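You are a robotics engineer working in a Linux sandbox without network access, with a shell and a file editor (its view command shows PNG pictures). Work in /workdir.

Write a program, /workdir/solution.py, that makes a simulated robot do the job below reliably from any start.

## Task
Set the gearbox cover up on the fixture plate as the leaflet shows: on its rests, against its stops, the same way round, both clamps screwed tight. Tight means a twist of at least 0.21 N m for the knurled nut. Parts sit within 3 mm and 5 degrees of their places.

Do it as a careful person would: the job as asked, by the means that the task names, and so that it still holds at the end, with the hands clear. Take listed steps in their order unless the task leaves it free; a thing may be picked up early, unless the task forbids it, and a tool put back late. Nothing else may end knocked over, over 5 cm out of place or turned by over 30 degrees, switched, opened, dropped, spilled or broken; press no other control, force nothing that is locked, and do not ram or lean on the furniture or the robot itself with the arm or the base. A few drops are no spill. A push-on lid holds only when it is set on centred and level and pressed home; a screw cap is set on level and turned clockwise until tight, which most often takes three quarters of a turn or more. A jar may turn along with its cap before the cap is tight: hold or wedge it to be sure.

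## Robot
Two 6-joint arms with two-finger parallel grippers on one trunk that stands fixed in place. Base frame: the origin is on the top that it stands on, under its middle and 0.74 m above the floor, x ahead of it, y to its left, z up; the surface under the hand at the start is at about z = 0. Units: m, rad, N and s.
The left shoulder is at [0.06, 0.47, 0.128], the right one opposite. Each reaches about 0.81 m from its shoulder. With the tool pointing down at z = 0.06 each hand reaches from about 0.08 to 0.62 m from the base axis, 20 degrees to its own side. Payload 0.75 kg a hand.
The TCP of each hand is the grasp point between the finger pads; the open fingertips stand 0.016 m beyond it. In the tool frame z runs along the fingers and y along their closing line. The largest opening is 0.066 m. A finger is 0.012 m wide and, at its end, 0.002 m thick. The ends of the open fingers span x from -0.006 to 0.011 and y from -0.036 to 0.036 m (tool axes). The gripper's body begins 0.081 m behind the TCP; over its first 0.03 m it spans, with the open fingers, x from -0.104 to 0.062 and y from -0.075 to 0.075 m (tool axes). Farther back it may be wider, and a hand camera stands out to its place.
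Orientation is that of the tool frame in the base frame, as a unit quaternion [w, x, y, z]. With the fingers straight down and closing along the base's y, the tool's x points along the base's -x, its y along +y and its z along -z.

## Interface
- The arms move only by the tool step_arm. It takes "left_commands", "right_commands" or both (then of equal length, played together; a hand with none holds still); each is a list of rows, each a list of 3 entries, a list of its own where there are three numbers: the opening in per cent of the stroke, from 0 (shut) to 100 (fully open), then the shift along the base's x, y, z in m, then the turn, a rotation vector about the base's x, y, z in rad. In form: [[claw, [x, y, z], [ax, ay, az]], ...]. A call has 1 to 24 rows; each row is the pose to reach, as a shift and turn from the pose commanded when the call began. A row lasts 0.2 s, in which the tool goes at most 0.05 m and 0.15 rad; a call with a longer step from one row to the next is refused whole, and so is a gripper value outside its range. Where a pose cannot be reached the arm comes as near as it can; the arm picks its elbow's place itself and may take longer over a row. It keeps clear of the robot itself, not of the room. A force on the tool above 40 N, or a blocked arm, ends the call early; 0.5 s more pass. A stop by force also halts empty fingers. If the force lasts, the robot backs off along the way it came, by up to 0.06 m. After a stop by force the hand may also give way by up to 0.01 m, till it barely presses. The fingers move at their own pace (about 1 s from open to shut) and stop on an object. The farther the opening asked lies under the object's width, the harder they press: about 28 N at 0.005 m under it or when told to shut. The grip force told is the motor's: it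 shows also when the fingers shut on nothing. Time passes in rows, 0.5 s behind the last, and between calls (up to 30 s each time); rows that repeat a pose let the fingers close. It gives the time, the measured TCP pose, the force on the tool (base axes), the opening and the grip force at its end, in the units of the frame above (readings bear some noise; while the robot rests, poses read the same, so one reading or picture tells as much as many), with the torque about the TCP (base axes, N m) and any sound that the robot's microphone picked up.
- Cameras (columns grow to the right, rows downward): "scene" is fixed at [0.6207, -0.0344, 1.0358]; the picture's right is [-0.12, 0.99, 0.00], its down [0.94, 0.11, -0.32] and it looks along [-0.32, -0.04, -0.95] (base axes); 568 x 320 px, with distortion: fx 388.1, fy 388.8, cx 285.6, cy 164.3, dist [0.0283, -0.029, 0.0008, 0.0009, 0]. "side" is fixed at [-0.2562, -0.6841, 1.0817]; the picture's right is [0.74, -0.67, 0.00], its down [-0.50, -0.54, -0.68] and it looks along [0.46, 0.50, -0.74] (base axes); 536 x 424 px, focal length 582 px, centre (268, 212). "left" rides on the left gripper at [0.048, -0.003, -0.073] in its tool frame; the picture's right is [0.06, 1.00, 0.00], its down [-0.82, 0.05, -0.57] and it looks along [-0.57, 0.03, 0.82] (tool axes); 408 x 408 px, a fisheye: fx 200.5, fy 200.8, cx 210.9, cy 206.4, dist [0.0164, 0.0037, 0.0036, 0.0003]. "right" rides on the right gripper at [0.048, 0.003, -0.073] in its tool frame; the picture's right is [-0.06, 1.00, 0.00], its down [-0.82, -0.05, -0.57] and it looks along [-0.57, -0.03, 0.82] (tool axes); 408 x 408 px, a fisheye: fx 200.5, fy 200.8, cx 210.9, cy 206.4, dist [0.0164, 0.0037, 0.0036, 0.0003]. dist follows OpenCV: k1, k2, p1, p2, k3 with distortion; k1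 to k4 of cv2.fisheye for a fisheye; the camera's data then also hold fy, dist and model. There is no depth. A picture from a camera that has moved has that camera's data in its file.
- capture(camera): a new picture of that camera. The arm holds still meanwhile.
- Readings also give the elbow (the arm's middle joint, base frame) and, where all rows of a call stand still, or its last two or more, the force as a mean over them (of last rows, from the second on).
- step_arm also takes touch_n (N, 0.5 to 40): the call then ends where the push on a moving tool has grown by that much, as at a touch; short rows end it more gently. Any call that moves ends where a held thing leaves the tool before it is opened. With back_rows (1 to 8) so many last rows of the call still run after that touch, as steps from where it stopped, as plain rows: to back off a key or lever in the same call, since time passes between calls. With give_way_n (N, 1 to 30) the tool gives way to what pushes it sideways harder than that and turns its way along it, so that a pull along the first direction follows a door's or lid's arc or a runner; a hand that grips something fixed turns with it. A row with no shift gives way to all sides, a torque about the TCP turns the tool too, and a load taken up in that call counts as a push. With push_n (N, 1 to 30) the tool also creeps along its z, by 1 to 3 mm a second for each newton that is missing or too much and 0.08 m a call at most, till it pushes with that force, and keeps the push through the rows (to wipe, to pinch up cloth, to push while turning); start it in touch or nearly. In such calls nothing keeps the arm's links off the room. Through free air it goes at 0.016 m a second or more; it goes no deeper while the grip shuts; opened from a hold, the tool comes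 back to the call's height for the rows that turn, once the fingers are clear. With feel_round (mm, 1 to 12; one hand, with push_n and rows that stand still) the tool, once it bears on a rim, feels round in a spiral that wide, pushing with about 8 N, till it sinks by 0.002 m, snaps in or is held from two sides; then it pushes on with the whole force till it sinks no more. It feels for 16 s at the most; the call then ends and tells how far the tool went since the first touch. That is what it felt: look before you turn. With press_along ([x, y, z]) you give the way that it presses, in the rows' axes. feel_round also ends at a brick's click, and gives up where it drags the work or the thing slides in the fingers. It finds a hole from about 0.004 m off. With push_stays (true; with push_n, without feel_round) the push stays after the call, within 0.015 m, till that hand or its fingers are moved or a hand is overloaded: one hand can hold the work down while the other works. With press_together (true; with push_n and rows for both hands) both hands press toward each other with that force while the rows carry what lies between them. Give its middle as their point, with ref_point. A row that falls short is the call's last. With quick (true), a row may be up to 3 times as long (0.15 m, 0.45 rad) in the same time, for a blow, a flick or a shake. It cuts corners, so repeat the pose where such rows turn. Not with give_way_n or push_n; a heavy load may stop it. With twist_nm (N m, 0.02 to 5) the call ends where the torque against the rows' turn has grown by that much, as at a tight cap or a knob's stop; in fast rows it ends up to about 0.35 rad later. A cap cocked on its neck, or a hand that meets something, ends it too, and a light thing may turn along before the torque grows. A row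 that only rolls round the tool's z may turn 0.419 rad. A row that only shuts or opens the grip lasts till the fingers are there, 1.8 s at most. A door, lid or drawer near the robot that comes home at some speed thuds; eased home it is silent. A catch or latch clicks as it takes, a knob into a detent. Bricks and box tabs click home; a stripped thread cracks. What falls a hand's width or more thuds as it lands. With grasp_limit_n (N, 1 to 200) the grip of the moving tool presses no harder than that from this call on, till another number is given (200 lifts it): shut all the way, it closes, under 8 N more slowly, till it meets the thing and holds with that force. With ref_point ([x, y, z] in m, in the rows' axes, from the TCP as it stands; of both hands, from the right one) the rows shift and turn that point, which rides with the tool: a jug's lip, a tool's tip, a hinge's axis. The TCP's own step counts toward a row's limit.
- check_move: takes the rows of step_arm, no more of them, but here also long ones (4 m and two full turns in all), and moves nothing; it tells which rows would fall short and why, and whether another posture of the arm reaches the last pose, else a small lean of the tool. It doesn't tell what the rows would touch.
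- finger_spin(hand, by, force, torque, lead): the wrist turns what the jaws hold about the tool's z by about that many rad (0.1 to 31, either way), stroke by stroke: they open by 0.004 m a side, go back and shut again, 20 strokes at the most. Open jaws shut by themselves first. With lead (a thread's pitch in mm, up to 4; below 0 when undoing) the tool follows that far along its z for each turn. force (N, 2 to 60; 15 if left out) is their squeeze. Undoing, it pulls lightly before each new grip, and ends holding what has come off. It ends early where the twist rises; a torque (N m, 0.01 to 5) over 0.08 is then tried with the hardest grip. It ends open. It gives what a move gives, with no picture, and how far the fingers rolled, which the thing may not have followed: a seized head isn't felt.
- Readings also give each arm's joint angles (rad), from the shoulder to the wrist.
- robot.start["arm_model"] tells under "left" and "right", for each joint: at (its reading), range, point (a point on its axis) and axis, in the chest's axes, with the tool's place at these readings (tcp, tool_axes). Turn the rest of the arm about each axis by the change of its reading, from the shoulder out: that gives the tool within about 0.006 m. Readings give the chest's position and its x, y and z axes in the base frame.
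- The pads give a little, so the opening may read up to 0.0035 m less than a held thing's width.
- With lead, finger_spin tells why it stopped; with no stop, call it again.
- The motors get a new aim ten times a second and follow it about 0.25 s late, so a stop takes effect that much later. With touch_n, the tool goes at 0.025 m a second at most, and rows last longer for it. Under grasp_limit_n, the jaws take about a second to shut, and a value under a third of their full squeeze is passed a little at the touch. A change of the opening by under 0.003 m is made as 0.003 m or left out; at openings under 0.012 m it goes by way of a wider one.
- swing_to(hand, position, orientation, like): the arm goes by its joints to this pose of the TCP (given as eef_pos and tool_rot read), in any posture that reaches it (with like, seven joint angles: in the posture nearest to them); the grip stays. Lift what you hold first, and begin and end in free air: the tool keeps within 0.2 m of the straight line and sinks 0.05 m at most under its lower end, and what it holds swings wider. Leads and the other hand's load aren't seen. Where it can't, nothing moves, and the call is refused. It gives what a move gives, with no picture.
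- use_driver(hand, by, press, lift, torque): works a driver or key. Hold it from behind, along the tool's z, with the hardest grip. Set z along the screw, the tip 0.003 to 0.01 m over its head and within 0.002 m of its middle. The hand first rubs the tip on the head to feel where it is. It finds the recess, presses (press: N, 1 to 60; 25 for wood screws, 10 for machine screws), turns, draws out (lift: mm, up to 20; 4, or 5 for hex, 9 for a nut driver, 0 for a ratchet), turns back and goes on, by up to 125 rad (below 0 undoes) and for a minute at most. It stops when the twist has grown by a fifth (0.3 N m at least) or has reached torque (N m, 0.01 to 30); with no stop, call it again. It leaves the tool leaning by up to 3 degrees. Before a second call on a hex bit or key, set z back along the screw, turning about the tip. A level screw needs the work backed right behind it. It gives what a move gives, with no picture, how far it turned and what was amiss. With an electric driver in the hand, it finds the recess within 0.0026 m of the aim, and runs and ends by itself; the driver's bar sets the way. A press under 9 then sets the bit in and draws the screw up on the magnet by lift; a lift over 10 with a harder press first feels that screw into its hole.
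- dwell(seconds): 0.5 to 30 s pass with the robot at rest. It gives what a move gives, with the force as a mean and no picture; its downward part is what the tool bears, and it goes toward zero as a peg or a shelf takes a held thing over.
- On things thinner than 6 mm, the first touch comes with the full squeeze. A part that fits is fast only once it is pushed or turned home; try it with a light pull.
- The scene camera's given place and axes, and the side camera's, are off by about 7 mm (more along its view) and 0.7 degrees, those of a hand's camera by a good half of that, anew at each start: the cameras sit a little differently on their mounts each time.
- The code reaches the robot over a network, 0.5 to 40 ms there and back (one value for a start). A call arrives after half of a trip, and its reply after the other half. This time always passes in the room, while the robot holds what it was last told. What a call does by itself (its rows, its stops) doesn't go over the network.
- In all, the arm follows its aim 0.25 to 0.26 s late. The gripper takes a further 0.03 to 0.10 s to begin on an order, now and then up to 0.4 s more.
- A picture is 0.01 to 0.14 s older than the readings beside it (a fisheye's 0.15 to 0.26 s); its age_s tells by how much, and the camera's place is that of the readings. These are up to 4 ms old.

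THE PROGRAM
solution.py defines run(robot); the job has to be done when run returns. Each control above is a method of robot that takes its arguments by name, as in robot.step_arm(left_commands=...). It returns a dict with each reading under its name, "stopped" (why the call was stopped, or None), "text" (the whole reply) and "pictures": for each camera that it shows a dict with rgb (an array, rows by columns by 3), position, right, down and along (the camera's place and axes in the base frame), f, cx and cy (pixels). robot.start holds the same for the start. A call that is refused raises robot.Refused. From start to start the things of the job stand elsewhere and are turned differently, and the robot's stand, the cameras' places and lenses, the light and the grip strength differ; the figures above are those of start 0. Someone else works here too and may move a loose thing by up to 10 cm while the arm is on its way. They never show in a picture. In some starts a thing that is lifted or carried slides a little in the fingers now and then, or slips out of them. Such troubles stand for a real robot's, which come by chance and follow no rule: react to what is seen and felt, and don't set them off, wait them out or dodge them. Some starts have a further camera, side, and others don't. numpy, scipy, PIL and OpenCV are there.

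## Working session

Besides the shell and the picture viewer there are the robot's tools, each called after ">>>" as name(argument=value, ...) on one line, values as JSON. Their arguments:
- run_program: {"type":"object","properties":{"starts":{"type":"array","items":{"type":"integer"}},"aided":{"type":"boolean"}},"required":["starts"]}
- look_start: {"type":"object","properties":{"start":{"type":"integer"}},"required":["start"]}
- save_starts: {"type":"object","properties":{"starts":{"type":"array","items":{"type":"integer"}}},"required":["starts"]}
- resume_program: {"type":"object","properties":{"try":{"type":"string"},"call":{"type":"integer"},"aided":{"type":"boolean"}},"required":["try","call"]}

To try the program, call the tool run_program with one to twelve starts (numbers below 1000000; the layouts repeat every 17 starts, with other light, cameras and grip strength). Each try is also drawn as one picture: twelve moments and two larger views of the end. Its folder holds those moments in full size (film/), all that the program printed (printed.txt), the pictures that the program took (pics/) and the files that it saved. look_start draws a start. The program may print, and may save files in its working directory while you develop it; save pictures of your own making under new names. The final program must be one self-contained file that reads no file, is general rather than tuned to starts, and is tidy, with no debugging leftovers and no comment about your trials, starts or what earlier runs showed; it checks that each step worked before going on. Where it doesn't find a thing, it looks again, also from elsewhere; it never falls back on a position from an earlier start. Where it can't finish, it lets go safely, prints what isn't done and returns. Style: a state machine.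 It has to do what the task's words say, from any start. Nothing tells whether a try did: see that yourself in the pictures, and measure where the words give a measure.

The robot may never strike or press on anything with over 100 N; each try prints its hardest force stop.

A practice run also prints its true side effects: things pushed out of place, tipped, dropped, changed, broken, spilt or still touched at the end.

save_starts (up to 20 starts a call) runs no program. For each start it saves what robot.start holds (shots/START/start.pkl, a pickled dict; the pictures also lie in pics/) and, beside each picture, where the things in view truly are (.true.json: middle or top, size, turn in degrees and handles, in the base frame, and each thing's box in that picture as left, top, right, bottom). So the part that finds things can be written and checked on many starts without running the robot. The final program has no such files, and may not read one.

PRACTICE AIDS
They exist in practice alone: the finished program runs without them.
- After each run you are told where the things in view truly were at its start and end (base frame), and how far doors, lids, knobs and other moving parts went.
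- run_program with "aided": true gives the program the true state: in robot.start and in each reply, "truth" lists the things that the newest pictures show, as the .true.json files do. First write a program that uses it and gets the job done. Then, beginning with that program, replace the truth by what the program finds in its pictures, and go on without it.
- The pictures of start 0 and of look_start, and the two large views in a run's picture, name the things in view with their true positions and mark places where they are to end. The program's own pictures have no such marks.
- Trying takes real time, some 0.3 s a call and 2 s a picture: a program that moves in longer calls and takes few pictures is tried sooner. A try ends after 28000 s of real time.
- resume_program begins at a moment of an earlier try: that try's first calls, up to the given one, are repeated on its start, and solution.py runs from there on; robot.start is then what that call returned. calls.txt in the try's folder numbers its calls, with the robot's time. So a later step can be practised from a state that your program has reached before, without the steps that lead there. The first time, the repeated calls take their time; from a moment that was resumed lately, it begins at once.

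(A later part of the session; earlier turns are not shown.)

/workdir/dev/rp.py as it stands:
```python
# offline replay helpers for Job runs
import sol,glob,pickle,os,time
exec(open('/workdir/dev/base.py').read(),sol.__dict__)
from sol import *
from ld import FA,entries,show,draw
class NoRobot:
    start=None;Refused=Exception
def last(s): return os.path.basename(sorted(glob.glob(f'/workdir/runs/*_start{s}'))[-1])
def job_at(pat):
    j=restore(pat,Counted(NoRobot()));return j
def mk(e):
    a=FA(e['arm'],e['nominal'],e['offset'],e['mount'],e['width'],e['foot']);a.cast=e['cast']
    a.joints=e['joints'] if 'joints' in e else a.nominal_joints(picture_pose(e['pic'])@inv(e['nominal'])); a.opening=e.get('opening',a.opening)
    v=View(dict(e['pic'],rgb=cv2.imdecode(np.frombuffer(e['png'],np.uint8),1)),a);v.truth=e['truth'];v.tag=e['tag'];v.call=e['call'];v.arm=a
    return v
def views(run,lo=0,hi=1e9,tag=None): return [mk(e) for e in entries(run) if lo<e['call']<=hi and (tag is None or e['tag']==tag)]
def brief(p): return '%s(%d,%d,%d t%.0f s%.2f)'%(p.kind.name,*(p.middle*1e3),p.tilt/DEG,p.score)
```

```bash
cd /workdir && sed -n 1,330p src/i_job.py
```

```text
# ----------------------------------------------------------------------------------------------
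# The job
# ----------------------------------------------------------------------------------------------

WORK_AREA = ((0.08, 0.72), (-0.6, 0.52))
WHOLE_TABLE = ((-0.08, 0.76), (-0.66, 0.66))
SURVEY_POINTS = {"left": [(0.25, 0.3), (0.42, 0.33), (0.53, 0.22), (0.46, 0.08), (0.33, 0.17), (0.25, 0.05)],
                 "right": [(0.27, -0.28), (0.31, -0.45), (0.48, -0.42), (0.48, -0.22), (0.45, -0.05), (0.28, -0.12)]}
OUTLYING_POINTS = [(0.12, 0.08), (0.1, 0.26), (0.33, 0.53), (0.55, 0.45), (0.6, 0.26)]   # for the left hand
SURVEY_YAWS = np.array([-50, 60, 0, -20, 110, -100]) * DEG
REST_HEIGHT, CLAMP_HEIGHT = 16 * MM, 42 * MM
COVER_SEAT = np.array([-1.4, 1.6]) * MM     # the cover's middle on the plate when it touches the stops
COVER_CLEARANCE = np.array([3.0, -3.5]) * MM   # from there to where it is let down
BEARING_TORQUE = 0.14   # tells that a nut has met its clamp
TIGHT_TORQUE = 0.33     # the 0.21 N m asked for, the wrist's own friction and a margin
ROLL = 2.7              # the last joint's swing to either side in a stroke
NUT_OPENING = 39 * MM
# How far a load may be from where it is supposed, along and about: the pads, their closing line, the vertical.
JUST_TAKEN = np.r_[1.5 * MM, 1.5 * MM, 0.05 * MM, 0.02 * DEG, 0.3 * DEG, 0.3 * DEG]
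CARRIED = np.r_[0.25 * MM, 0.25 * MM, 0.6 * MM, 0.02 * DEG, 0.5 * DEG, 0.1 * DEG]
SWUNG = np.r_[0.25 * MM, 0.25 * MM, 1.5 * MM, 0.02 * DEG, 5 * DEG, 0.1 * DEG]
MOST_FAILURES = 5   # to put one load somewhere
MOST_STROKES = 18
MOST_SETBACKS = 30


class State(Enum):
    CALIBRATE = auto()
    SURVEY = auto()
    CHOOSE = auto()
    INSPECT = auto()
    PICK = auto()
    CARRY = auto()
    HAND_OVER = auto()
    PUT = auto()
    LAY_DOWN = auto()
    TIGHTEN = auto()
    STRAIGHTEN = auto()
    CHECK = auto()
    RECOVER = auto()
    FINISH = auto()
    DONE = auto()


@dataclass(eq=False)
class Site(Thing):
    """A place of the leaflet, and the part that is fitted there."""
    name: str = ""
    part: Thing = None
    done: bool = False

    def holds(self, part):
        """Whether a part is here; a nut may still be anywhere on the thread."""
        height = np.clip(part.pose[2, 3] - self.pose[2, 3], 0, THREAD_LENGTH * (self.kind is NUT))
        return self.matches(Thing(part.kind, shift(-EZ * height) @ part.pose))


@dataclass
class Load:
    """A part in a hand."""
    arm: Arm
    kind: Kind
    grasp: Grasp
    failures: int = 0

    @property
    def held(self):
        return abs(self.arm.width - self.grasp.width + 1.5 * MM) < 3.5 * MM

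    @property
    def part(self):
        return Thing(self.kind, self.arm.pose @ inv(self.grasp.pose))


def leaflet_sites(plate):
    """The sites in the order in which the leaflet fills them."""
    def at_holes(kind, names, height=0.0):
        return [Site(kind, plate @ shift(hole(name) + height * EZ), name=f"{kind.name} at {name}") for name in names]

    return (at_holes(REST, REST_HOLES) + at_holes(STOP, STOP_HOLES)
            + [Site(COVER, plate @ shift(*COVER_SEAT, REST_HEIGHT), name="cover")]
            + at_holes(CLAMP, STUD_HOLES) + at_holes(NUT, STUD_HOLES, CLAMP_HEIGHT))


def centred(part, tool):
    """A part as shutting fingers leave it: midway between them and square to them."""
    local = inv(tool) @ part.pose @ shift(part.kind.middle)
    if part.kind.round:
        swing = np.cross(local[:3, 2], unit(local[:3, 2] * [1, 0, 1]))
    else:
        across = local[:3, np.argmax(np.abs(local[1, :3]))]
        swing = np.cross(across * np.sign(across[1]), EY)
    return tool @ displaced(local, np.r_[0, -local[1, 3] * (abs(local[1, 3]) < 6 * MM), 0, swing]) @ shift(-part.kind.middle)


class Job:
    """The state machine. Each state is the method of that name, which returns the next state."""

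    def __init__(self, robot):
        self.link = Link(robot)
        self.arms = [Arm(self.link, "left"), Arm(self.link, "right")]
        self.world = World(self.arms)
        self.site = self.part = self.way = self.load = None
        self.surveys = self.misses = self.setbacks = 0
        self.lost = False   # whether the part that is needed has been sought in vain
        self.state = State.CALIBRATE

    def run(self):
        while self.state is not State.DONE:
            self.step()

    def step(self):
        try:
            self.state = getattr(self, self.state.name.lower())()
        except Setback as setback:
            print(f"{self.state.name}: {setback}")
            self.setbacks += 1
            self.state = State.DONE if self.state is State.FINISH else State.RECOVER
        if self.setbacks >= MOST_SETBACKS and self.state is not State.DONE:
            self.state = State.FINISH

    # Moving and looking

    def tips(self, arm):
        """The points of an arm's fingers and of its load, in the tool frame."""
        if self.load is None or self.load.arm is not arm:
            return finger_points(arm.opening)
        load = self.load
        return np.vstack([finger_points(load.grasp.width), carried(inv(load.grasp.pose), load.kind.skin)])

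    def travel(self, arm, goal):
        sag = self.load.kind.sag if self.load and self.load.arm is arm else 0.0
        arm.go(route(arm, goal, self.world.obstacles(arm), self.tips(arm), 15 * MM + sag))

    def park(self, arm):
        goal = shift(0.24, arm.side * 0.36, 0.2) @ lowered(-arm.side * 0.5)
        if norm(arm.pose[:3, 3] - goal[:3, 3]) > 0.03:
            self.travel(arm, goal)

    def take_turn(self, arm):
        """Get the other arm out of this one's way."""
        self.park(self.arms[self.arms[0] is arm])

    def vantages(self, arm, point, distance):
        """Tool poses for a look at a point, with the cost of each."""
        solids, found = self.world.obstacles(arm), []
        for yaw, pitch in itertools.product(np.arange(-180, 180, 20) * DEG, (0, -15 * DEG, 15 * DEG)):
            pose = vantage(arm, lowered(yaw, pitch), point, distance)
            if arm.strain(pose) < 1.2 and hand_gap(solids, pose, finger_points(STROKE)) > 12 * MM:
                found.append((arm.strain(pose) + abs(pitch), pose))
        return found

    def look_round(self, arm, point, count):
        """Close views of a point from several sides."""
        arm.opening = STROKE
        for distance in (0.14, 0.17, 0.21, 0.26):
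            found = self.vantages(arm, point, distance)
            if len(found) >= 4:
                break
        found.sort(key=lambda entry: entry[0] + 0.3 * norm(difference(arm.pose, entry[1])[3:]))
        chosen = spread(found, lambda one, other: min(1.4, norm(one[1][:3, 0] - other[1][:3, 0])) - one[0], count)
        views = []
        for _, pose in chosen:
            self.travel(arm, pose)
            views.append(arm.look())
        return views

    def measure_load(self, just_taken=False):
        """Check that the load is still held, and find how it sits in the fingers. Returns the view."""
        load = self.load
        if not load.held:
            raise Setback(f"the {load.kind.name} is no longer in the fingers")
        view, part = load.arm.look(), load.part
        across = unit(view.tool[:3, 1] * [1, 1, 0])
        axes = np.column_stack([np.cross(across, EZ), across, EZ])
        pinch = carried(view.tool, PINCH)
        if just_taken:
            guesses = [(shift(axes[:, 0] * slide * MM), JUST_TAKEN) for slide in (0, 2.5, -2.5, 5, -5)]
        else:
            guesses = [(shift(-EZ * slide * MM), CARRIED) for slide in (0, 3, -3, 6, 9)]
            guesses += [(shift(pinch) @ turn(across * swing * DEG) @ shift(-pinch), SWUNG)
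                        for swing in sorted(range(-80, 81, 10), key=abs) if not load.kind.round]
        seen = None
        for change, freedom in guesses:
            fit = refined(Thing(load.kind, change @ part.pose), [view], freedom, axes)
            seen = fit if seen is None or fit.score > seen.score + 0.12 else seen
        if seen.score > LEAST_SCORE:
            load.grasp = Grasp(inv(seen.pose) @ view.tool, load.grasp.width)
        elif not load.kind.round:   # the small round parts may be hidden by the fingers
            raise Setback(f"the {load.kind.name} does not show in the fingers")
        return view

    def lift(self, arm, height):
        arm.move(shift(EZ * height) @ arm.pose, 6 * MM)

    def shut_on(self, arm, part, grasp, tool):
        """Bring open fingers round a part and shut them. Returns the load."""
        arm.settle(tool, 0.8 * MM, 6 * MM)
        arm.grip(0.0)
        load = Load(arm, part.kind, Grasp(inv(centred(part, arm.pose)) @ arm.pose, grasp.width))
        if not load.held:
            arm.grip(min(STROKE, max(arm.width, grasp.width) + 10 * MM))
            raise Setback(f"the fingers missed the {part.kind.name}")
        return load

    # States

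    def calibrate(self):
        world, sightings = self.world, []
        for arm in self.arms:
            arm.relax()
            arm.adjust(np.zeros(len(BUILD_ERRORS)))
        world.plate = self.first_sight()
        for arm in self.arms[::-1]:
            self.take_turn(arm)
            tints = []
            for pose in calibration_poses(arm, world):
                self.travel(arm, pose)
                view = arm.look()
                seen = find_plate(view, world.plate)
                if seen:
                    sightings.append((arm, view, seen.pose))
                    tints.append(sample(view.tint, view.project(carried(seen.pose, seen.holes + 9 * MM * EX))))
            if len(tints) < 6:
                raise Setback(f"the {arm.name} camera saw the plate too seldom")
            arm.cast += np.median(np.vstack(tints), axis=0)
        world.plate, misfits = calibrate(self.arms, sightings, world.plate)
        if np.median(misfits) > 3:
            raise Setback("the views of the plate do not agree")
        world.sites = leaflet_sites(world.plate)
        return State.SURVEY

    def first_sight(self):
        """The plate's rough pose, from the first view that shows it."""
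        arm = self.arms[1]
        for point in (None, (0.33, -0.07), (0.3, -0.2), (0.4, -0.1), (0.28, 0.05)):
            found = self.vantages(arm, np.array([*point, PLATE_TOP]), 0.3) if point else []
            if found:
                self.take_turn(arm)
                self.travel(arm, min(found, key=lambda entry: entry[0] + abs(arm.inverse(entry[1])[5]))[1])
            seen = find_plate(arm.look())
            if seen:
                return levelled(seen.pose, PLATE_TOP)
        raise Setback("the plate was not found")

    def survey(self):
        views, swing = [], 2.4 * self.surveys
        for arm in sorted(self.arms, key=lambda arm: abs(arm.pose[1, 3])):
            self.take_turn(arm)
            arm.opening = STROKE
            outlying = [(x, y * arm.side) for x, y in OUTLYING_POINTS if self.lost]
            for point, yaw in zip(SURVEY_POINTS[arm.name] + outlying, itertools.cycle(SURVEY_YAWS)):
                aside = min(self.surveys, 3) * 0.02 * np.array([math.cos(swing), math.sin(swing), 0])
                wanted = lowered(arm.side * yaw + swing)[:3, 0]
                found = self.vantages(arm, np.array([*point, 0]) + aside, 0.23 if self.world.board else 0.26)
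                if found:
                    self.travel(arm, min(found, key=lambda entry: entry[0] + 2 * norm(entry[1][:3, 0] - wanted))[1])
                    views.append(arm.look())
        self.surveys += 1
        if self.world.board is None or self.world.shoved:
            self.world.find_furniture(views)
        self.world.update(views, WHOLE_TABLE if self.lost else WORK_AREA)
        return State.CHOOSE

    def choose(self):
        """Choose the next site of the leaflet, and the part that gets there most easily."""
        self.site = self.world.next_site
        if self.site is None:
            return State.FINISH
        if self.site.part:
            return State.TIGHTEN
        options = []
        for part in self.world.loose:
            if part.kind is self.site.kind:
                planner = Planner(self.world, part)
                way = planner.plan(planner.stances(part), self.site)
                merit = 6 * self.world.credit(part) + 5 * part.confirmed + 8 * self.world.on_plate(part)
                options.append(((way.cost if way else 50) - merit, part, way))
        if not options:
            self.lost = True
            raise Setback(f"no {self.site.kind.name} is in sight")
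        _, self.part, self.way = min(options, key=lambda option: option[0])
        return State.PICK if self.part.confirmed and self.way else State.INSPECT

    def inspect(self):
        """Look at the chosen part and at its neighbours from close by."""
        world, part = self.world, self.part
        nearest = min(self.arms, key=lambda arm: norm(arm.shoulder - part.middle))
        arm = self.way.take.arm if self.way else nearest
        self.take_turn(arm)
        views = self.look_round(arm, part.middle, 3)
        world.loose.remove(part)
        seen = world.identify(part.kind, part.middle, views, 10 * MM)
        if seen and seen.score > SURE_SCORE:
            world.loose.append(seen)
        else:
            world.refuted.append(part)
        world.update(views, [(value - 0.12, value + 0.12) for value in part.middle[:2]])
        near = [other for other in world.loose if other.kind is part.kind and other.overlaps(part)]
        if not near or near[0].score < SURE_SCORE:
            world.loose = [other for other in world.loose if other not in near]
            self.misses, self.lost = self.misses + 1, True
            if self.misses % 3 == 0:
                raise Setback(f"the {part.kind.name} is not where it seemed to be")
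            return State.CHOOSE
        self.misses, self.lost = 0, False
        self.part, planner = near[0], Planner(world, near[0])
        self.part.confirmed = True
        for site in world.sites:
            if not site.part and site.holds(self.part):
                return self.accept(self.part, site)
        self.way = planner.plan(planner.stances(self.part), self.site)
        if self.way is None:
            raise Setback(f"no hand can take the {part.kind.name} as it lies")
        return State.PICK

    def pick(self):
        part, take = self.part, self.way.take
        arm, solids = take.arm, self.world.obstacles()
        self.take_turn(arm)
        hovers = [shift(EZ * height * MM) @ take.tool for height in (30, 40, 50, 65, 80)]
        arm.opening = STROKE
        self.travel(arm, next((pose for pose in hovers if hand_gap(solids, pose, finger_points(STROKE)) > 8 * MM),
                              hovers[-1]))
        part.confirmed = False
        seen = refined(part, [arm.look()], NEARBY)
        if seen.score < 0.6 * SURE_SCORE or norm(seen.middle - part.middle) > 3 * MM:
            return State.INSPECT
        arm.opening = take.opening
        tool = shift(seen.middle - part.middle) @ take.tool if part.kind.round else seen.pose @ take.grasp.pose
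```

```bash
cd /workdir && sed -n 331,620p src/i_job.py; cat dev/t42.py; cat dev/j.py dev/base.py
```

```text
        arm.grip(take.opening)
        arm.settle(shift(EZ * 22 * MM) @ tool, 1.2 * MM)
        self.world.refuted.append(part)
        self.load = self.shut_on(arm, seen, take.grasp, tool)
        self.world.refuted.remove(part)
        self.world.loose.remove(part)
        self.measure_load(just_taken=True)
        self.lift(arm, 26 * MM + part.kind.sag)
        return State.CARRY

    def carry(self):
        """With a part in the hand: plan the rest of its way."""
        load = self.load
        take = Stance(load.arm, load.grasp, load.arm.pose, 0.0, 0.0)
        self.way = Planner(self.world, load.part).plan([take], self.site, direct=load.failures < 2)
        if self.way.target is None or load.failures >= MOST_FAILURES:
            return State.LAY_DOWN
        return State.PUT if self.way.put.arm is load.arm else State.HAND_OVER

    def hand_over(self):
        load, giver, taker, grasp = self.load, self.load.arm, self.way.put.arm, self.way.put.grasp
        here, there = Planner(self.world, load.part).meeting(giver, load.grasp, taker, grasp)
        taker.opening = STROKE
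        self.travel(taker, there @ BACK_OFF)
        self.travel(giver, here)
        self.measure_load()
        relative = min((spin @ grasp.pose for spin in spins(load.kind, 1)),
                       key=lambda pose: norm(difference(load.part.pose @ pose, there)[3:]))
        taker.settle(load.part.pose @ relative @ shift(0, 0, -28 * MM), 1.2 * MM)
        seen = refined(load.part, [taker.look(), giver.look()], NEARBY)
        if not load.held:
            raise Setback(f"the {load.kind.name} is no longer in the fingers")
        taker.grip(grasp.width + 12 * MM)
        self.load = self.shut_on(taker, seen, grasp, seen.pose @ relative)
        giver.grip(load.grasp.width + 10 * MM)
        self.measure_load(just_taken=True)
        giver.move(giver.pose @ BACK_OFF, 8 * MM)
        self.park(giver)
        return State.CARRY

    def put(self):
        world, load, target = self.world, self.load, self.way.target
        arm, kind, fitting = load.arm, load.kind, target is self.site
        entry = kind.entry if world.on_plate(target) else 0.0
        place = self.way.put.tool @ inv(self.way.put.grasp.pose)
        if fitting and kind is COVER:
            place = place @ shift(*COVER_CLEARANCE, 0)
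        self.take_turn(arm)
        hover = shift(EZ * (entry + 18 * MM)) @ place @ load.grasp.pose
        self.travel(arm, hover)
        arm.settle(hover, 2.5 * MM)
        view, plate = self.measure_load(), world.plate
        if entry:
            world.track_plate(view)
            place = world.plate @ inv(plate) @ place
        seat = place @ load.grasp.pose
        arm.settle(shift(EZ * (entry + 5 * MM)) @ seat)
        if entry:
            seat = self.thread_in(arm, seat, entry)
        height = THREAD_LENGTH if fitting and kind is NUT else 0.0
        if self.lower(arm, seat, height - 5 * MM) > height + 5 * MM:
            raise Setback(f"the {kind.name} does not go down to its seat")
        if fitting and kind is COVER:
            self.push_home(arm, target.pose @ load.grasp.pose)
        self.part = Thing(kind, shift(EZ * height) @ target.pose if fitting else place)
        world.loose.append(self.part)
        self.let_go(self.way.put.opening)
        return State.CHECK

    def thread_in(self, arm, seat, entry):
        """Lower the load past its entry, feeling round if it bears on the rim. Returns the seat as found."""
        kind = self.load.kind
        if self.lower(arm, seat, entry - 13 * MM) > entry - 5 * MM and kind is not COVER:
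            arm.feel_round()
        offset = difference(seat, arm.pose)[:3]
        if offset[2] > entry - 4 * MM:
            raise Setback(f"the {kind.name} does not find its way in")
        return shift(offset * [1, 1, 0] * (kind is not COVER)) @ seat

    def lower(self, arm, seat, height):
        """Aim at a height over a seat; returns the height that the hand gets to."""
        stopped = arm.follow(arm.line(arm.pose, shift(EZ * height) @ seat, 2 * MM) or [], learn=False)
        if stopped or not self.load.held:
            raise Setback(f"putting the {self.load.kind.name} down was cut short: {stopped or 'it slipped'}")
        return arm.pose[2, 3] - seat[2, 3]

    def push_home(self, arm, seat):
        """Slide the cover against the two long-side stops, then against the end stop, then press it to all three."""
        beyond = -3 * MM * np.sign(COVER_CLEARANCE)
        for offset in ((COVER_CLEARANCE[0], beyond[1]), beyond, 2 * beyond):
            self.lower(arm, shift(self.world.plate[:3, :2] @ offset) @ seat, -1 * MM)

    def let_go(self, opening):
        arm = self.load.arm
        arm.relax()
        arm.grip(opening)
        self.load = None
        self.lift(arm, 30 * MM)

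    def lay_down(self):
        """Lay the load on the board, from where it can be taken anew."""
        load, arm = self.load, self.load.arm
        self.setbacks += 1
        self.take_turn(arm)
        pose = Planner(self.world, load.part).roomy_spot(arm, self.tips(arm))
        self.travel(arm, shift(EZ * 20 * MM) @ pose)
        self.lower(arm, pose, -2 * MM)
        self.world.loose.append(Thing(load.kind, load.part.pose, SURE_SCORE))
        self.let_go(min(STROKE, load.grasp.width + 12 * MM))
        return State.CHOOSE

    def check(self):
        """See whether the part stands where it was put."""
        world, arm, part = self.world, self.way.put.arm, self.part
        if hand_gap(world.obstacles(), arm.pose, finger_points(STROKE)) > 4 * MM:
            arm.grip(STROKE)
        view = arm.look()
        world.track_plate(view)
        seen = sought(part, [view])
        if not self.in_place(seen, part):
            seen = sought(part, self.look_round(arm, part.middle, 2))
            if not self.in_place(seen, part):
                raise Setback(f"the {seen.kind.name} is not where it was put")
        part.pose, part.score, part.confirmed = seen.pose, seen.score, True
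        return self.accept(part, self.site) if self.way.target is self.site else State.CHOOSE

    def accept(self, part, site):
        self.world.loose.remove(part)
        site.part, site.done = part, part.kind is not NUT
        return State.CHOOSE

    @staticmethod
    def in_place(seen, target):
        return seen.score > LEAST_SCORE and seen.matches(target)

    def nut_stance(self, arm, roll, height):
        """A hand's pose over the chosen stud, with its last joint at an angle and its tips over the clamp."""
        joints = arm.inverse(shift(carried(self.site.pose, EZ * (FINGER[0, 0] + height))) @ DOWN)
        return arm.forward(np.r_[joints[:5], roll])

    def reach_nut(self, roll):
        """Bring the nearer hand over the chosen stud. Returns the arm."""
        arm = min(self.arms, key=lambda arm: norm(arm.shoulder - self.site.middle))
        self.take_turn(arm)
        arm.opening = NUT_OPENING
        self.travel(arm, self.nut_stance(arm, roll, 32 * MM))
        self.world.track_plate(arm.look())
        arm.settle(self.nut_stance(arm, roll, 29 * MM), 1.5 * MM)
        return arm

    def shut_on_nut(self, arm, roll, height):
        arm.settle(self.nut_stance(arm, roll, height), 0.7 * MM)
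        arm.grip(0.0)
        if not Load(arm, NUT, GRASPS[NUT][0]).held:
            raise Setback("the fingers missed the nut on the stud")

    def tighten(self):
        """Run a nut down in long strokes. Once it bears, draw it up till the wrist feels enough twist."""
        world, site = self.world, self.site
        arm, nut, torque = self.reach_nut(-ROLL), site.part, 0.0
        world.loose.append(nut)
        site.part = None
        for _ in range(MOST_STROKES):
            bearing = torque >= BEARING_TORQUE
            self.shut_on_nut(arm, -ROLL, (7 if bearing else 8.5) * MM)
            torque = self.draw_up(arm) if bearing else self.run_down(arm)
            arm.grip(NUT_OPENING)
            if torque >= TIGHT_TORQUE:
                break
            self.lift(arm, 7 * MM)
            arm.roll(-ROLL, 0.4)
        else:
            raise Setback("the nut does not get tight")
        self.lift(arm, 35 * MM)
        views = self.look_round(arm, site.middle, 2)
        world.track_plate(views[-1])
        seen = refined(Thing(NUT, site.pose), views, SETTLED * 3)
        if not self.in_place(seen, site):
            raise Setback("the nut has not run down onto its clamp")
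        nut.pose = seen.pose
        self.accept(nut, site)
        seat = self.clamp_site
        turned = [Thing(CLAMP, seat.pose @ turn(EZ * angle * DEG)) for angle in range(-40, 41, 5)]
        clamp = max((refined(guess, views, SETTLED) for guess in turned), key=lambda fit: fit.score)
        site.done = self.in_place(clamp, seat)
        return State.CHOOSE if site.done else State.STRAIGHTEN

    @property
    def clamp_site(self):
        """The site of the clamp under the chosen nut."""
        return min((site for site in self.world.sites if site.kind is CLAMP),
                   key=lambda site: norm(site.middle - self.site.middle))

    def straighten(self):
        """Slacken the nut of a clamp that has turned, and square the clamp by shutting the fingers on its heel."""
        self.setbacks += 4
        arm = self.reach_nut(ROLL)
        self.shut_on_nut(arm, ROLL, 7 * MM)
        arm.roll(0.0, 0.1)
        arm.grip(NUT_OPENING)
        self.lift(arm, 35 * MM)
        tool = min((self.clamp_site.pose @ grasp.pose for grasp in HEEL_GRASPS), key=arm.strain)
        arm.opening = 50 * MM
        self.travel(arm, shift(EZ * 40 * MM) @ tool)
        arm.settle(shift(EZ * 25 * MM) @ tool, 1.2 * MM)
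        arm.settle(tool, 0.7 * MM)
        for opening in (0.0, 32 * MM):
            arm.grip(opening)
        self.lift(arm, 35 * MM)
        return State.TIGHTEN

    @staticmethod
    def run_down(arm):
        """A long stroke on a nut, which ends where the nut begins to bear. Returns the twist met."""
        if arm.roll(ROLL, 0.23, twist_nm=BEARING_TORQUE):
            arm.relax()
            return BEARING_TORQUE
        return 0.0

    @staticmethod
    def draw_up(arm):
        """Turn a nut on in small steps, till it is tight or the fingers slide. Returns the twist reached.

        This does without a stop on torque, after which the wrist would swing back and undo the nut.
        """
        readings, torque = [0.0], 0.0
        for angle in np.arange(0.08 - ROLL, 2 - ROLL, 0.08):
            arm.roll(angle, 0.04)
            readings.append(arm.reading("moment")[2])
            torque = max(torque, np.mean(readings[-2:]))
            if torque >= TIGHT_TORQUE or readings[-1] < torque - 0.15 or arm.width < 23.5 * MM:
                break
        return torque

    def recover(self):
        """Get the hands clear. Go on with a part that is still held; else look at everything again."""
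        for arm in self.arms:
            self.withdraw(arm)
        if not self.world.sites:
            return State.CALIBRATE
        self.find_plate_again()
        if self.load is None:
            return State.SURVEY
        self.load.failures += 1
        return State.CARRY

    def withdraw(self, arm):
        """Open a hand that has no load and back it off the other one; raise a hand that is near the table."""
        if self.load and not self.load.held:
            self.load = None
        if not (self.load and self.load.arm is arm):
            if arm.opening == 0:
                arm.relax()
                arm.grip(min(STROKE, max(arm.width, 20 * MM) + 12 * MM))
            if norm(self.arms[0].pose[:3, 3] - self.arms[1].pose[:3, 3]) < 0.08:
                arm.move(arm.pose @ BACK_OFF, 8 * MM)
        if hand_gap(self.world.obstacles(), arm.pose, self.tips(arm)) < 15 * MM:
            arm.relax()
            arm.go(arm.line(arm.pose, raised(arm, arm.pose, arm.pose[2, 3] + 30 * MM), 6 * MM))

    def find_plate_again(self):
        free = [arm for arm in self.arms if not (self.load and self.load.arm is arm)]
        arm = min(free, key=lambda arm: norm(arm.shoulder - self.world.plate[:3, 3]))
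        self.take_turn(arm)
        arm.opening = STROKE
        for _, pose in sorted(self.vantages(arm, self.world.plate[:3, 3], 0.22), key=lambda entry: entry[0])[:9:3]:
            self.travel(arm, pose)
            seen = find_plate(arm.look(), self.world.plate)
            if seen:
                self.world.move_plate(seen.pose)
                return

    def finish(self):
        for name in [site.name for site in self.world.sites if not site.done] if self.world.sites else ["anything"]:
            print(f"Not done: {name}")
        for arm in self.arms:
            self.withdraw(arm)
        if self.load:
            self.lay_down()
        for arm in self.arms:
            self.park(arm)
        return State.DONE


def run(robot):
    Job(robot).run()
from rp import *
import collections
# in-hand measurement, offline
D=pickle.load(open('inhand.pkl','rb'))
class L: pass
out=collections.defaultdict(list)
for d in D:
    v=mk(d['e']); k=[k for k in PART_KINDS if k.name==d['kind']][0]
    j=object.__new__(Job); a=L(); a.look=lambda:v; a.pose=v.tool; a.width=d['width']-.0015
    j.load=Load(a,k,Grasp(d['grasp'],d['width'])); p0=j.load.part
    try: j.measure_load(just_taken=d['tag']=='PICK')
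    except Setback as s: print(d['run'],d['call'],s); continue
    p=j.load.part; c=difference(p0.pose@shift(k.middle),p.pose@shift(k.middle))
    if norm(c[:3])>1.2*MM or norm(c[3:])>1.5*DEG: print(d['run'][4:],d['call'],d['tag'],k.name,round(d['width']*1e3),mmd(c),'tilt %.0f'%(p.tilt/DEG),d['err'])
for g in GRASPS[CLAMP]:
    if g.slant>70*DEG: print(round(g.slant/DEG),round(g.width*1e3),sum(bool(pairings(CLAMP,g,t)) for t in GRASPS[CLAMP] if t.slant<20*DEG),end='; ')
for g in BY_THE_PEG: print(round(g.slant/DEG),[sum(bool(pairings(K,[x for x in GRASPS[K] if x is g][0],t)) for t in GRASPS[K] if t.slant<20*DEG) for K in(REST,STOP)],end='; ')
# ---- dev runner ----
RESUME=None; UNTIL=None; VERBOSE=1
def say(*a):
    with open('log.txt','a') as f: print(*a,file=f)
def terr(job,th):
    if not TRUTH or not hasattr(job,'frame'): return ''
    T=[t for t in TRUTH if NAMES.get(t['name']) is th.kind]
    if not T: return '?'
    c=carried(inv(job.frame),centre(th)); t=min(T,key=lambda t:norm(c-t['centre']))
    return 'err%s t%.0f/%d'%(mm(c-t['centre']),th.tilt/DEG,t['tilt'])
def brief(p): return '%s(%d,%d,%d t%.0f s%.2f)'%(p.kind.name,*(p.middle*1e3),p.tilt/DEG,p.score)
def wrap(cls,name,after):
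    f=getattr(cls,name)
    def g(self,*a,**k):
        n=CALLS[0]; r=f(self,*a,**k); m=after(self,r,*a,**k)
        if m is not None: say('    #%d+%d'%(n,CALLS[0]-n),name,m)
        return r
    setattr(cls,name,g)
wrap(Arm,'settle',lambda s,r,p,*a,**k:mmd(difference(s.pose,p)))
wrap(Arm,'grip',lambda s,r,o,**k:'%s %.0f -> %.1f %s'%(s.name,o*1e3,s.width*1e3,r or ''))
wrap(Job,'lower',lambda s,r,arm,seat,h:'aim %.0f at %s F %s'%(h*1e3,mmd(difference(seat,arm.pose)),arm.reading('contact_force')))
_ml=Job.measure_load
def _measure(s,**k):
    g=s.load.grasp.pose; v=_ml(s,**k); m=shift(s.load.kind.middle)
    say('    #%d in hand'%CALLS[0],mm((inv(s.load.grasp.pose)@m)[:3,3]),'change',mmd(difference(inv(g)@m,inv(s.load.grasp.pose)@m)),terr(s,s.load.part)); return v
Job.measure_load=_measure
_ip=Job.in_place
def _inp(seen,target):
    r=_ip(seen,target); say('    #%d in place'%CALLS[0],r,'%.2f'%seen.score,mm(seen.middle-target.middle),'tilt %.1f'%(seen.tilt/DEG),'' if seen.kind.round else 'yaw %.1f'%(difference(target.pose,seen.pose)[5]/DEG)); return r
Job.in_place=staticmethod(_inp)
def run(robot):
    robot=Counted(robot)
    if RESUME:
        job=restore(RESUME,robot); job.state=State[job.state]
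    else: job=Job(robot)
    while job.state is not State.DONE:
        state=job.state; job.state=state.name; checkpoint(job,state.name); job.state=state; TAG[0]=state.name
        if UNTIL and UNTIL(job): break
        n=CALLS[0]; t=time.process_time(); sb=job.setbacks; job.step(); m=''
        if state is State.CALIBRATE and 'truth' in robot.start and robot.start['truth']:
            job.frame=job.world.plate@inv(true_plate(true_things(robot))); m=mmd(untwist(job.frame))
        if state is State.SURVEY: m=' '.join(map(brief,job.world.loose))
        if state in(State.CHOOSE,State.INSPECT,State.CARRY) and job.site and job.part:
            w=job.way; d=lambda st:st.arm.name[0].upper()+'%.0f'%(st.grasp.slant/DEG)
            m='%s <- %s %s'%(job.site.name,brief(job.part),w and w.put and '%s>%s %s %.1f'%(d(w.take),d(w.put),'site' if w.target is job.site else 'stage%s'%mm(w.target.middle),w.cost))+(' '+terr(job,job.part) if state is State.INSPECT else '')
        say('#%d %s%s %.0fs cpu t=%.0f'%(n,state.name,' SETBACK' if job.setbacks>sb else '',time.process_time()-t,job.link.readings['clock']),m)
wrap(Arm,'feel_round',lambda s,r:'')
wrap(Arm,'roll',lambda s,r,a,p,**k:'%.2f %s w%.1f %s'%(s.joints[5],(r or '')[:60],s.width*1e3,mm(s.pose[:3,3])) if k else None)
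_mp=World.move_plate
def _move(s,pose):
    old=s.plate; _mp(s,pose); say('    #%d plate'%CALLS[0],[mmd(difference(old,s.plate))[k] for k in (0,1,5)])
World.move_plate=_move

_du=Job.draw_up
def _draw(arm):
    r=_du(arm); say('    #%d draw_up %.2f q6 %.2f w%.1f grip %.0f'%(CALLS[0],r,arm.joints[5],arm.width*1e3,arm.reading('gripper_force'))); return r
Job.draw_up=staticmethod(_draw)
# ---- development aids ----
import pickle, time, sys, os, glob, types
np.set_printoptions(precision=2,suppress=True,linewidth=170)
NAMES={'rest button':REST,'stop post':STOP,'cast gearbox cover':COVER,'heel clamp':CLAMP,'knurled nut':NUT}
CENTRES={REST:(0,0,3),STOP:(0,0,11),COVER:(0,0,13),CLAMP:(0,-2,21),NUT:(0,0,7.5)}
LOG=[]; TRUTH=[]; TAG=['']; CALLS=[0]
def mmd(d): return np.round(np.asarray(d)*([1e3]*3+[1/DEG]*3),1).tolist()
def mm(d): return np.round(np.asarray(d)*1e3,1).tolist()
class Counted:
    def __init__(s,robot): s._r=robot; s.start=robot.start; s.Refused=robot.Refused
    def __getattr__(s,n):
        f=getattr(s._r,n)
        def g(**k):
            CALLS[0]+=1; r=f(**k)
            with open('replies.txt','a') as o: o.write('#%d %s %s\n   %s\n'%(CALLS[0],n,{a:(b if 'commands' not in a else '%d rows claw %.0f to %s'%(len(b),b[-1][0],mmd(np.r_[b[-1][1],b[-1][2]]))) for a,b in k.items()},'' if n=='capture' else r['text'].replace('\n',' | ')))
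            return r
        return g
def _look(self):
    r=self.link.robot.capture(camera=self.name); p=r['pictures'][self.name]; v=View(p,self)
    v.truth=r.get('truth') or []; v.index=len(LOG); TRUTH[:]=v.truth
    e=dict(pic={k:x for k,x in p.items() if k!='rgb'},png=cv2.imencode('.png',p['rgb'])[1].tobytes(),arm=self.name,width=self.width,offset=self.offset.copy(),foot=self.foot.copy(),mount=self.mount.copy(),nominal=self.nominal_mount,truth=v.truth,tag=TAG[0],cast=self.cast.copy(),call=CALLS[0],joints=v.joints,opening=self.opening)
    LOG.append(CALLS[0])
    with open('views.pkl','ab') as f: pickle.dump(e,f)
    return v
Arm.look=_look
def true_part(t,frame=np.eye(4)):
    k=NAMES[t['name']]
    return Thing(k,frame@shift(t['centre'])@turn(EZ*t['yaw']*DEG)@turn(EX*t['tilt']*DEG)@shift(-np.array(CENTRES[k])*MM))
def centre(th): return carried(th.pose,np.array(CENTRES[th.kind])*MM)
def true_things(robot):
    out=[]
    for t in robot.start['truth']:
        if not any(t['name']==o['name'] and t['centre']==o['centre'] for o in out): out.append(t)
    return out
def true_plate(T):
    t=[t for t in T if t['name']=='fixture plate'][0]
    return shift(*t['centre'][:2],PLATE_TOP)@turn(EZ*t['yaw']*DEG)
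G=globals()
class _P(pickle.Pickler):
    def persistent_id(s,o):
        if isinstance(o,Counted): return ('robot',)
        if isinstance(o,Kind): return ('g',[k for k,v in G.items() if v is o][0])
        if isinstance(o,type) and G.get(o.__name__) is o and o.__module__==Arm.__module__: return ('g',o.__name__)
        if isinstance(o,types.MethodType): return ('m',o.__self__,o.__name__)
    def reducer_override(s,o):
        if isinstance(o,type): return NotImplemented
        if G.get(type(o).__name__) is type(o) and type(o).__module__==Arm.__module__ and not isinstance(o,Exception):
            d=dict(o.__dict__)
            if isinstance(o,Link): d['readings']=None
            return (object.__new__,(type(o),),d)
        return NotImplemented
def checkpoint(obj,name=''):
    with open('cp_%04d_%s.pkl'%(CALLS[0],name),'wb') as f: _P(f).dump((CALLS[0],obj))
def restore(path,robot):
    class U(pickle.Unpickler):
        def persistent_load(s,p): return robot if p[0]=='robot' else G[p[1]] if p[0]=='g' else getattr(p[1],p[2])
    CALLS[0],obj=U(open(glob.glob('/workdir/runs/'+path)[0],'rb')).load()
    obj.link.readings=robot.start
    return obj
```

```bash
cd /workdir && cat src/f_match.py && sed -n 1,32p src/g_world.py >/dev/null; grep -n "def raised" -A32 src/g_world.py
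```

```text
# ----------------------------------------------------------------------------------------------
# Finding things: their edges, drawn into several views, are matched with the edges seen there
# ----------------------------------------------------------------------------------------------

SIGHT_STEPS = np.array([1, 2.5, 5, 8, 12, 17, 24, 32, 44])[:, None, None] * MM
# How far a thing may well be from where it is supposed: along the base's axes, and about them.
LYING = np.r_[20 * MM, 20 * MM, 2 * MM, [10 * DEG] * 3]
STANDING = np.r_[20 * MM, 20 * MM, 0.8 * MM, 0.02 * DEG, 0.02 * DEG, 30 * DEG]
SETTLED = np.r_[3 * MM, 3 * MM, MM, DEG, DEG, 3 * DEG]
NEARBY = np.r_[2 * MM, 2 * MM, 0.5 * MM, 1.5 * DEG, 1.5 * DEG, 1.5 * DEG]


class Outline:
    """The edges of a thing as a view would show them."""

    def __init__(self, thing, view):
        kind, self.view = thing.kind, view
        eye = carried(inv(thing.pose), view.pose[:3, 3])
        points, tangents = map(np.vstack, zip(*(solid.edges(eye, kind.spacing) for solid in kind.solids + kind.marks)))
        sight = points + SIGHT_STEPS * unit(eye - points)
        bare = np.min([solid.distance(sight).min(0) for solid in kind.solids], axis=0) > -0.3 * MM
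        points, tangents = carried(thing.pose, points[bare]), tangents[bare] @ thing.pose[:3, :3].T
        shown = view.shows(points)
        self.share = shown.mean()
        points, tangents = points[shown], tangents[shown]
        self.pixels = view.project(points)
        # How the pixels move with a shift of the thing, and with a turn about its middle.
        self.slide = (view.project(points[:, None] + MM * np.eye(3)) - self.pixels[:, None]) / MM
        self.normals = unit((tangents[:, None] @ self.slide)[:, 0, ::-1] * [1, -1])
        push = (self.slide @ self.normals[..., None])[..., 0]
        self.slopes = np.hstack([push, np.cross(points - thing.middle, push)])

    def support(self, shifts):
        """For each shift of the thing, the sum over the points of how clearly an edge runs there."""
        xx, xy, yy = np.moveaxis(sample(self.view.edges, self.pixels + np.tensordot(shifts, self.slide, (1, 1))), -1, 0)
        x, y = self.normals.T
        return (((xx - yy) * (x * x - y * y) + 4 * xy * x * y) / (xx + yy + 0.025 ** 2)).sum(1)

    def offsets(self, reach):
        """How far along its normal the nearest clear edge lies from each point, and its weight."""
        steps = np.arange(-4.5, 4.6, 0.5)
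        tones = sample(self.view.tone, self.pixels[:, None] + steps[:, None] * self.normals[:, None])
        change = norm(tones[:, 3:] - tones[:, :-3], axis=2) / sample(self.view.level, self.pixels)[:, None]
        steps = steps[:-3] + 0.75
        before, peak, after = change[:, :-2], change[:, 1:-1], change[:, 2:]
        merit = ((peak >= before) & (peak >= after)) * peak / (peak + 0.1) * np.exp(-0.5 * (steps[1:-1] / reach) ** 2)
        best = np.arange(len(merit)), merit.argmax(1)
        fraction = (after - before)[best] / (2 * (2 * peak - before - after)[best] + 1e-6)
        return steps[1:-1][best[1]] + 0.5 * np.clip(fraction, -0.5, 0.5), merit[best] ** 2 * min(1.0, 25 / len(merit))


def outlines(thing, views):
    near = [view for view in views if unit(thing.middle - view.pose[:3, 3]) @ view.pose[:3, 2] > 0.1]
    return [outline for outline in (Outline(thing, view) for view in near) if len(outline.pixels) >= 8]


def edge_scores(lines, shifts):
    return sum(line.support(shifts) for line in lines) / sum(len(line.pixels) / line.share ** 0.5 for line in lines)


def colour_share(thing, views):
    """How much of the main body has its kind's colour."""
    body = thing.solids[0]
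    points = carried(body.pose, np.array(list(itertools.product((-0.55, 0, 0.55), repeat=3))) * body.half)
    found = np.concatenate([sample(view.colours[thing.kind.colour], view.project(points))[view.shows(points)]
                            for view in views])
    return found.mean() if len(found) else 0.0


def refined(thing, views, freedom, axes=np.eye(3)):
    """Draw a thing onto the nearest edges. Freedom says how far it may well be off along and about the axes."""
    start, kind, score = thing.pose @ shift(thing.kind.middle), thing.kind, 0.0
    both = np.kron(np.eye(2), axes)
    stiffness = both / freedom ** 2 @ both.T
    if kind.round:
        stiffness[3:, 3:] += np.outer(start[:3, 2], start[:3, 2]) / DEG ** 2
    pose = start
    for reach in (2.5, 2, 1.5, 1.2, 1, 1):
        lines = outlines(Thing(kind, pose @ shift(-kind.middle)), views)
        if not lines:
            return Thing(kind, thing.pose)
        offsets, weights = map(np.concatenate, zip(*(line.offsets(reach) for line in lines)))
        slopes, gone, step = np.vstack([line.slopes for line in lines]), difference(start, pose), np.zeros(6)
        for _ in range(3):
            trust = slopes.T * weights / (1 + ((offsets - slopes @ step) / (0.6 * reach)) ** 2)
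            step = np.linalg.solve(trust @ slopes + stiffness, trust @ offsets - stiffness @ gone)
        pose, score = displaced(pose, step), edge_scores(lines, step[None, :3])[0]
    thing = Thing(kind, pose @ shift(-kind.middle))
    thing.score = score * min(1.0, 0.3 + 2 * colour_share(thing, views))
    return thing


def matches(kind, poses, views, radius, step=1.3 * MM, keep=5):
    """The best fits of a thing to views, starting from poses that may be off by a radius on the level."""
    shifts = grid((-radius, radius + 1e-6), (-radius, radius + 1e-6), step).reshape(-1, 3)
    rough = []
    for pose in poses:
        lines = outlines(Thing(kind, pose), views)
        if lines:
            scores = edge_scores(lines, shifts)
            rough.append(Thing(kind, shift(shifts[scores.argmax()]) @ pose, scores.max()))
    rough.sort(key=lambda thing: -thing.score)
    return [refined(thing, views, STANDING if abs(thing.pose[2, 2]) > 0.999 else LYING) for thing in rough[:keep]]


def attitudes(kind):
    """The ways in which a part may lie."""
    def all_round(count, *tilts):
        return [turn(EZ * 2 * math.pi * k / count) @ turn(tilt) for tilt in tilts for k in range(count)]

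    if kind is COVER:
        return all_round(48, 0 * EY)
    if kind is CLAMP:
        return all_round(24, TOE_DOWN, 90 * DEG * EX, *np.outer((0, 90, -90, 180), DEG * EY))
    tilts = (36, 58, 90, 130) if kind is NUT else (72, 90, 108)
    return all_round(1, 0 * EY, 180 * DEG * EY) + all_round(16, *np.outer(tilts, DEG * EY))


def resting_pose(kind, attitude, place, floor):
    """A part in an attitude on a floor, with its middle over a place."""
    middle = carried(attitude, kind.middle)
    return shift(*place[:2] - middle[:2], floor - carried(attitude, kind.skin)[:, 2].min()) @ attitude


def resting_poses(kind, place, floors):
    return [resting_pose(kind, attitude, place, floor) for attitude in attitudes(kind) for floor in floors
            if not (kind is CLAMP and attitude[2, 2] > 0.99 and floor < BOARD_TOP + MM)]


def sought(thing, views):
    """The best fit of a thing within a few millimetres of where it is supposed."""
    offsets = grid((-2.5 * MM, 3 * MM), (-2.5 * MM, 3 * MM), 2.5 * MM).reshape(-1, 3)
    fits = [refined(Thing(thing.kind, shift(offset) @ thing.pose), views, SETTLED) for offset in offsets]
    return max(fits, key=lambda fit: fit.score - 15 * norm(fit.middle - thing.middle))


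def colour_map(views, colour, ground):
    """How much a level grid of points shows a colour, as a mean over the views that see them."""
    total, weight = np.zeros((2,) + ground.shape[:2], np.float32)
    for view in views:
        pixels, distance = view.project(ground), norm(ground - view.pose[:3, 3], axis=2)
        trust = sample(view.free, pixels) * (distance < 0.42) * (0.25 / distance) ** 3
        total += trust * sample(view.colours[colour], pixels)
        weight += trust
    return total / (weight + 0.3)


def footprint_kernels(kind, spacing):
    """Filters that answer to a part's main body seen from above, against its surroundings."""
    body = Solid(np.eye(4), kind.solids[0].half, kind.round)
    reach = math.ceil((norm(body.half) + 9 * MM) / spacing) * spacing
    cells = grid((-reach, reach + 1e-6), (-reach, reach + 1e-6), spacing)
    for attitude in attitudes(kind):
        if attitude[2, 2] > -0.01 and attitude[0, 1] <= 0:
            off = np.min([body.placed(attitude).distance(cells + z * MM * EZ) for z in (-6, -3, 0, 3, 6)], axis=0)
            inside, around = off < -MM, (off > 2 * MM) & (off < 9 * MM)
            yield (inside / inside.sum() - around / around.sum()).astype(np.float32)


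def colour_spots(kind, views, region):
    """Places where the views agree on a patch of a part's colour and shape, each with its clearness."""
    ground, kernels = grid(*region, 2 * MM), list(footprint_kernels(kind, 2 * MM))
    heights = np.array([10, 21, 32, 44, 57]) * MM
    maps = [colour_map(views, kind.colour, ground + height * EZ) for height in heights]
    layers = [np.max([cv2.filter2D(shown, -1, kernel) for kernel in kernels], axis=0) for shown in maps]
    best, span = np.max(layers, axis=0), 2 * round(max(kind.solids[0].half) / (2.5 * MM)) + 1
    peaks = (best == cv2.dilate(best, np.ones((span, span)))) & (best > 0.15)
    spots = ground[peaks] + heights[np.argmax(layers, axis=0)[peaks], None] * EZ
    return sorted(zip(spots, best[peaks]), key=lambda entry: -entry[1])


206:def raised(arm, pose, height):
207-    """A pose lifted to a height, and drawn toward the shoulder if that would stretch the arm."""
208-    rise = max(0.0, height - pose[2, 3])
209-    wrist = pose[:3, 3] - pose[:3, 2] * HAND_LENGTH - arm.shoulder
210-    reach = math.sqrt(max(max(norm(wrist), 0.55) ** 2 - (wrist[2] + rise) ** 2, 0.01))
211-    pull = min(1.0, reach / norm(wrist[:2])) - 1
212-    return shift(wrist[0] * pull, wrist[1] * pull, rise) @ pose
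213-
214-
215-def route(arm, goal, solids, tips, margin):
216-    """The lowest way from where the arm is to a pose that keeps a margin, else the roomiest, as joint values."""
217-    start = arm.pose
218-    ends = [(pose, hand_gap(solids, pose, tips) - MM) for pose in (start, goal)]
219-    least = min(4 * MM, *(room - MM for _, room in ends))
220-
221-    def wanted(pose):
222-        """Right over its ends, a way has to do with the room that there is."""
223-        return min(margin, *(room + 0.4 * norm(difference(end, pose) * [1, 1, 0, 0.05, 0.05, 0.05]) for end, room in ends))
224-
225-    best, most = None, -math.inf
226-    floors = [CRUISE - (tips @ pose[2, :3]).min() for pose in (start, goal)]
227-    for height in np.r_[0, max(start[2, 3], goal[2, 3], *floors) + np.array([0, 15, 30, 50, 80, 120, 170]) * MM]:
228-        first, second = raised(arm, start, max(height, floors[0])), raised(arm, goal, max(height, floors[1]))
229-        up, down = arm.line(start, first), arm.line(second, goal)
230-        if up is None or down is None:
231-            continue
232-        begin, end = arm.inverse(first), arm.inverse(second)
233-        count = math.ceil(max(np.abs(end - begin) / [0.05, 0.05, 0.07, 0.1, 0.1, 0.12]) + 1e-6)
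234-        path = up + list(np.linspace(begin, end, count + 1)[1:]) + down
235-        rooms, wishes = np.array([(hand_gap(solids, pose, tips), wanted(pose)) for pose in map(arm.forward, path)]).T
236-        spare = (rooms - wishes).min()
237-        if spare >= 0:
238-            return path
```

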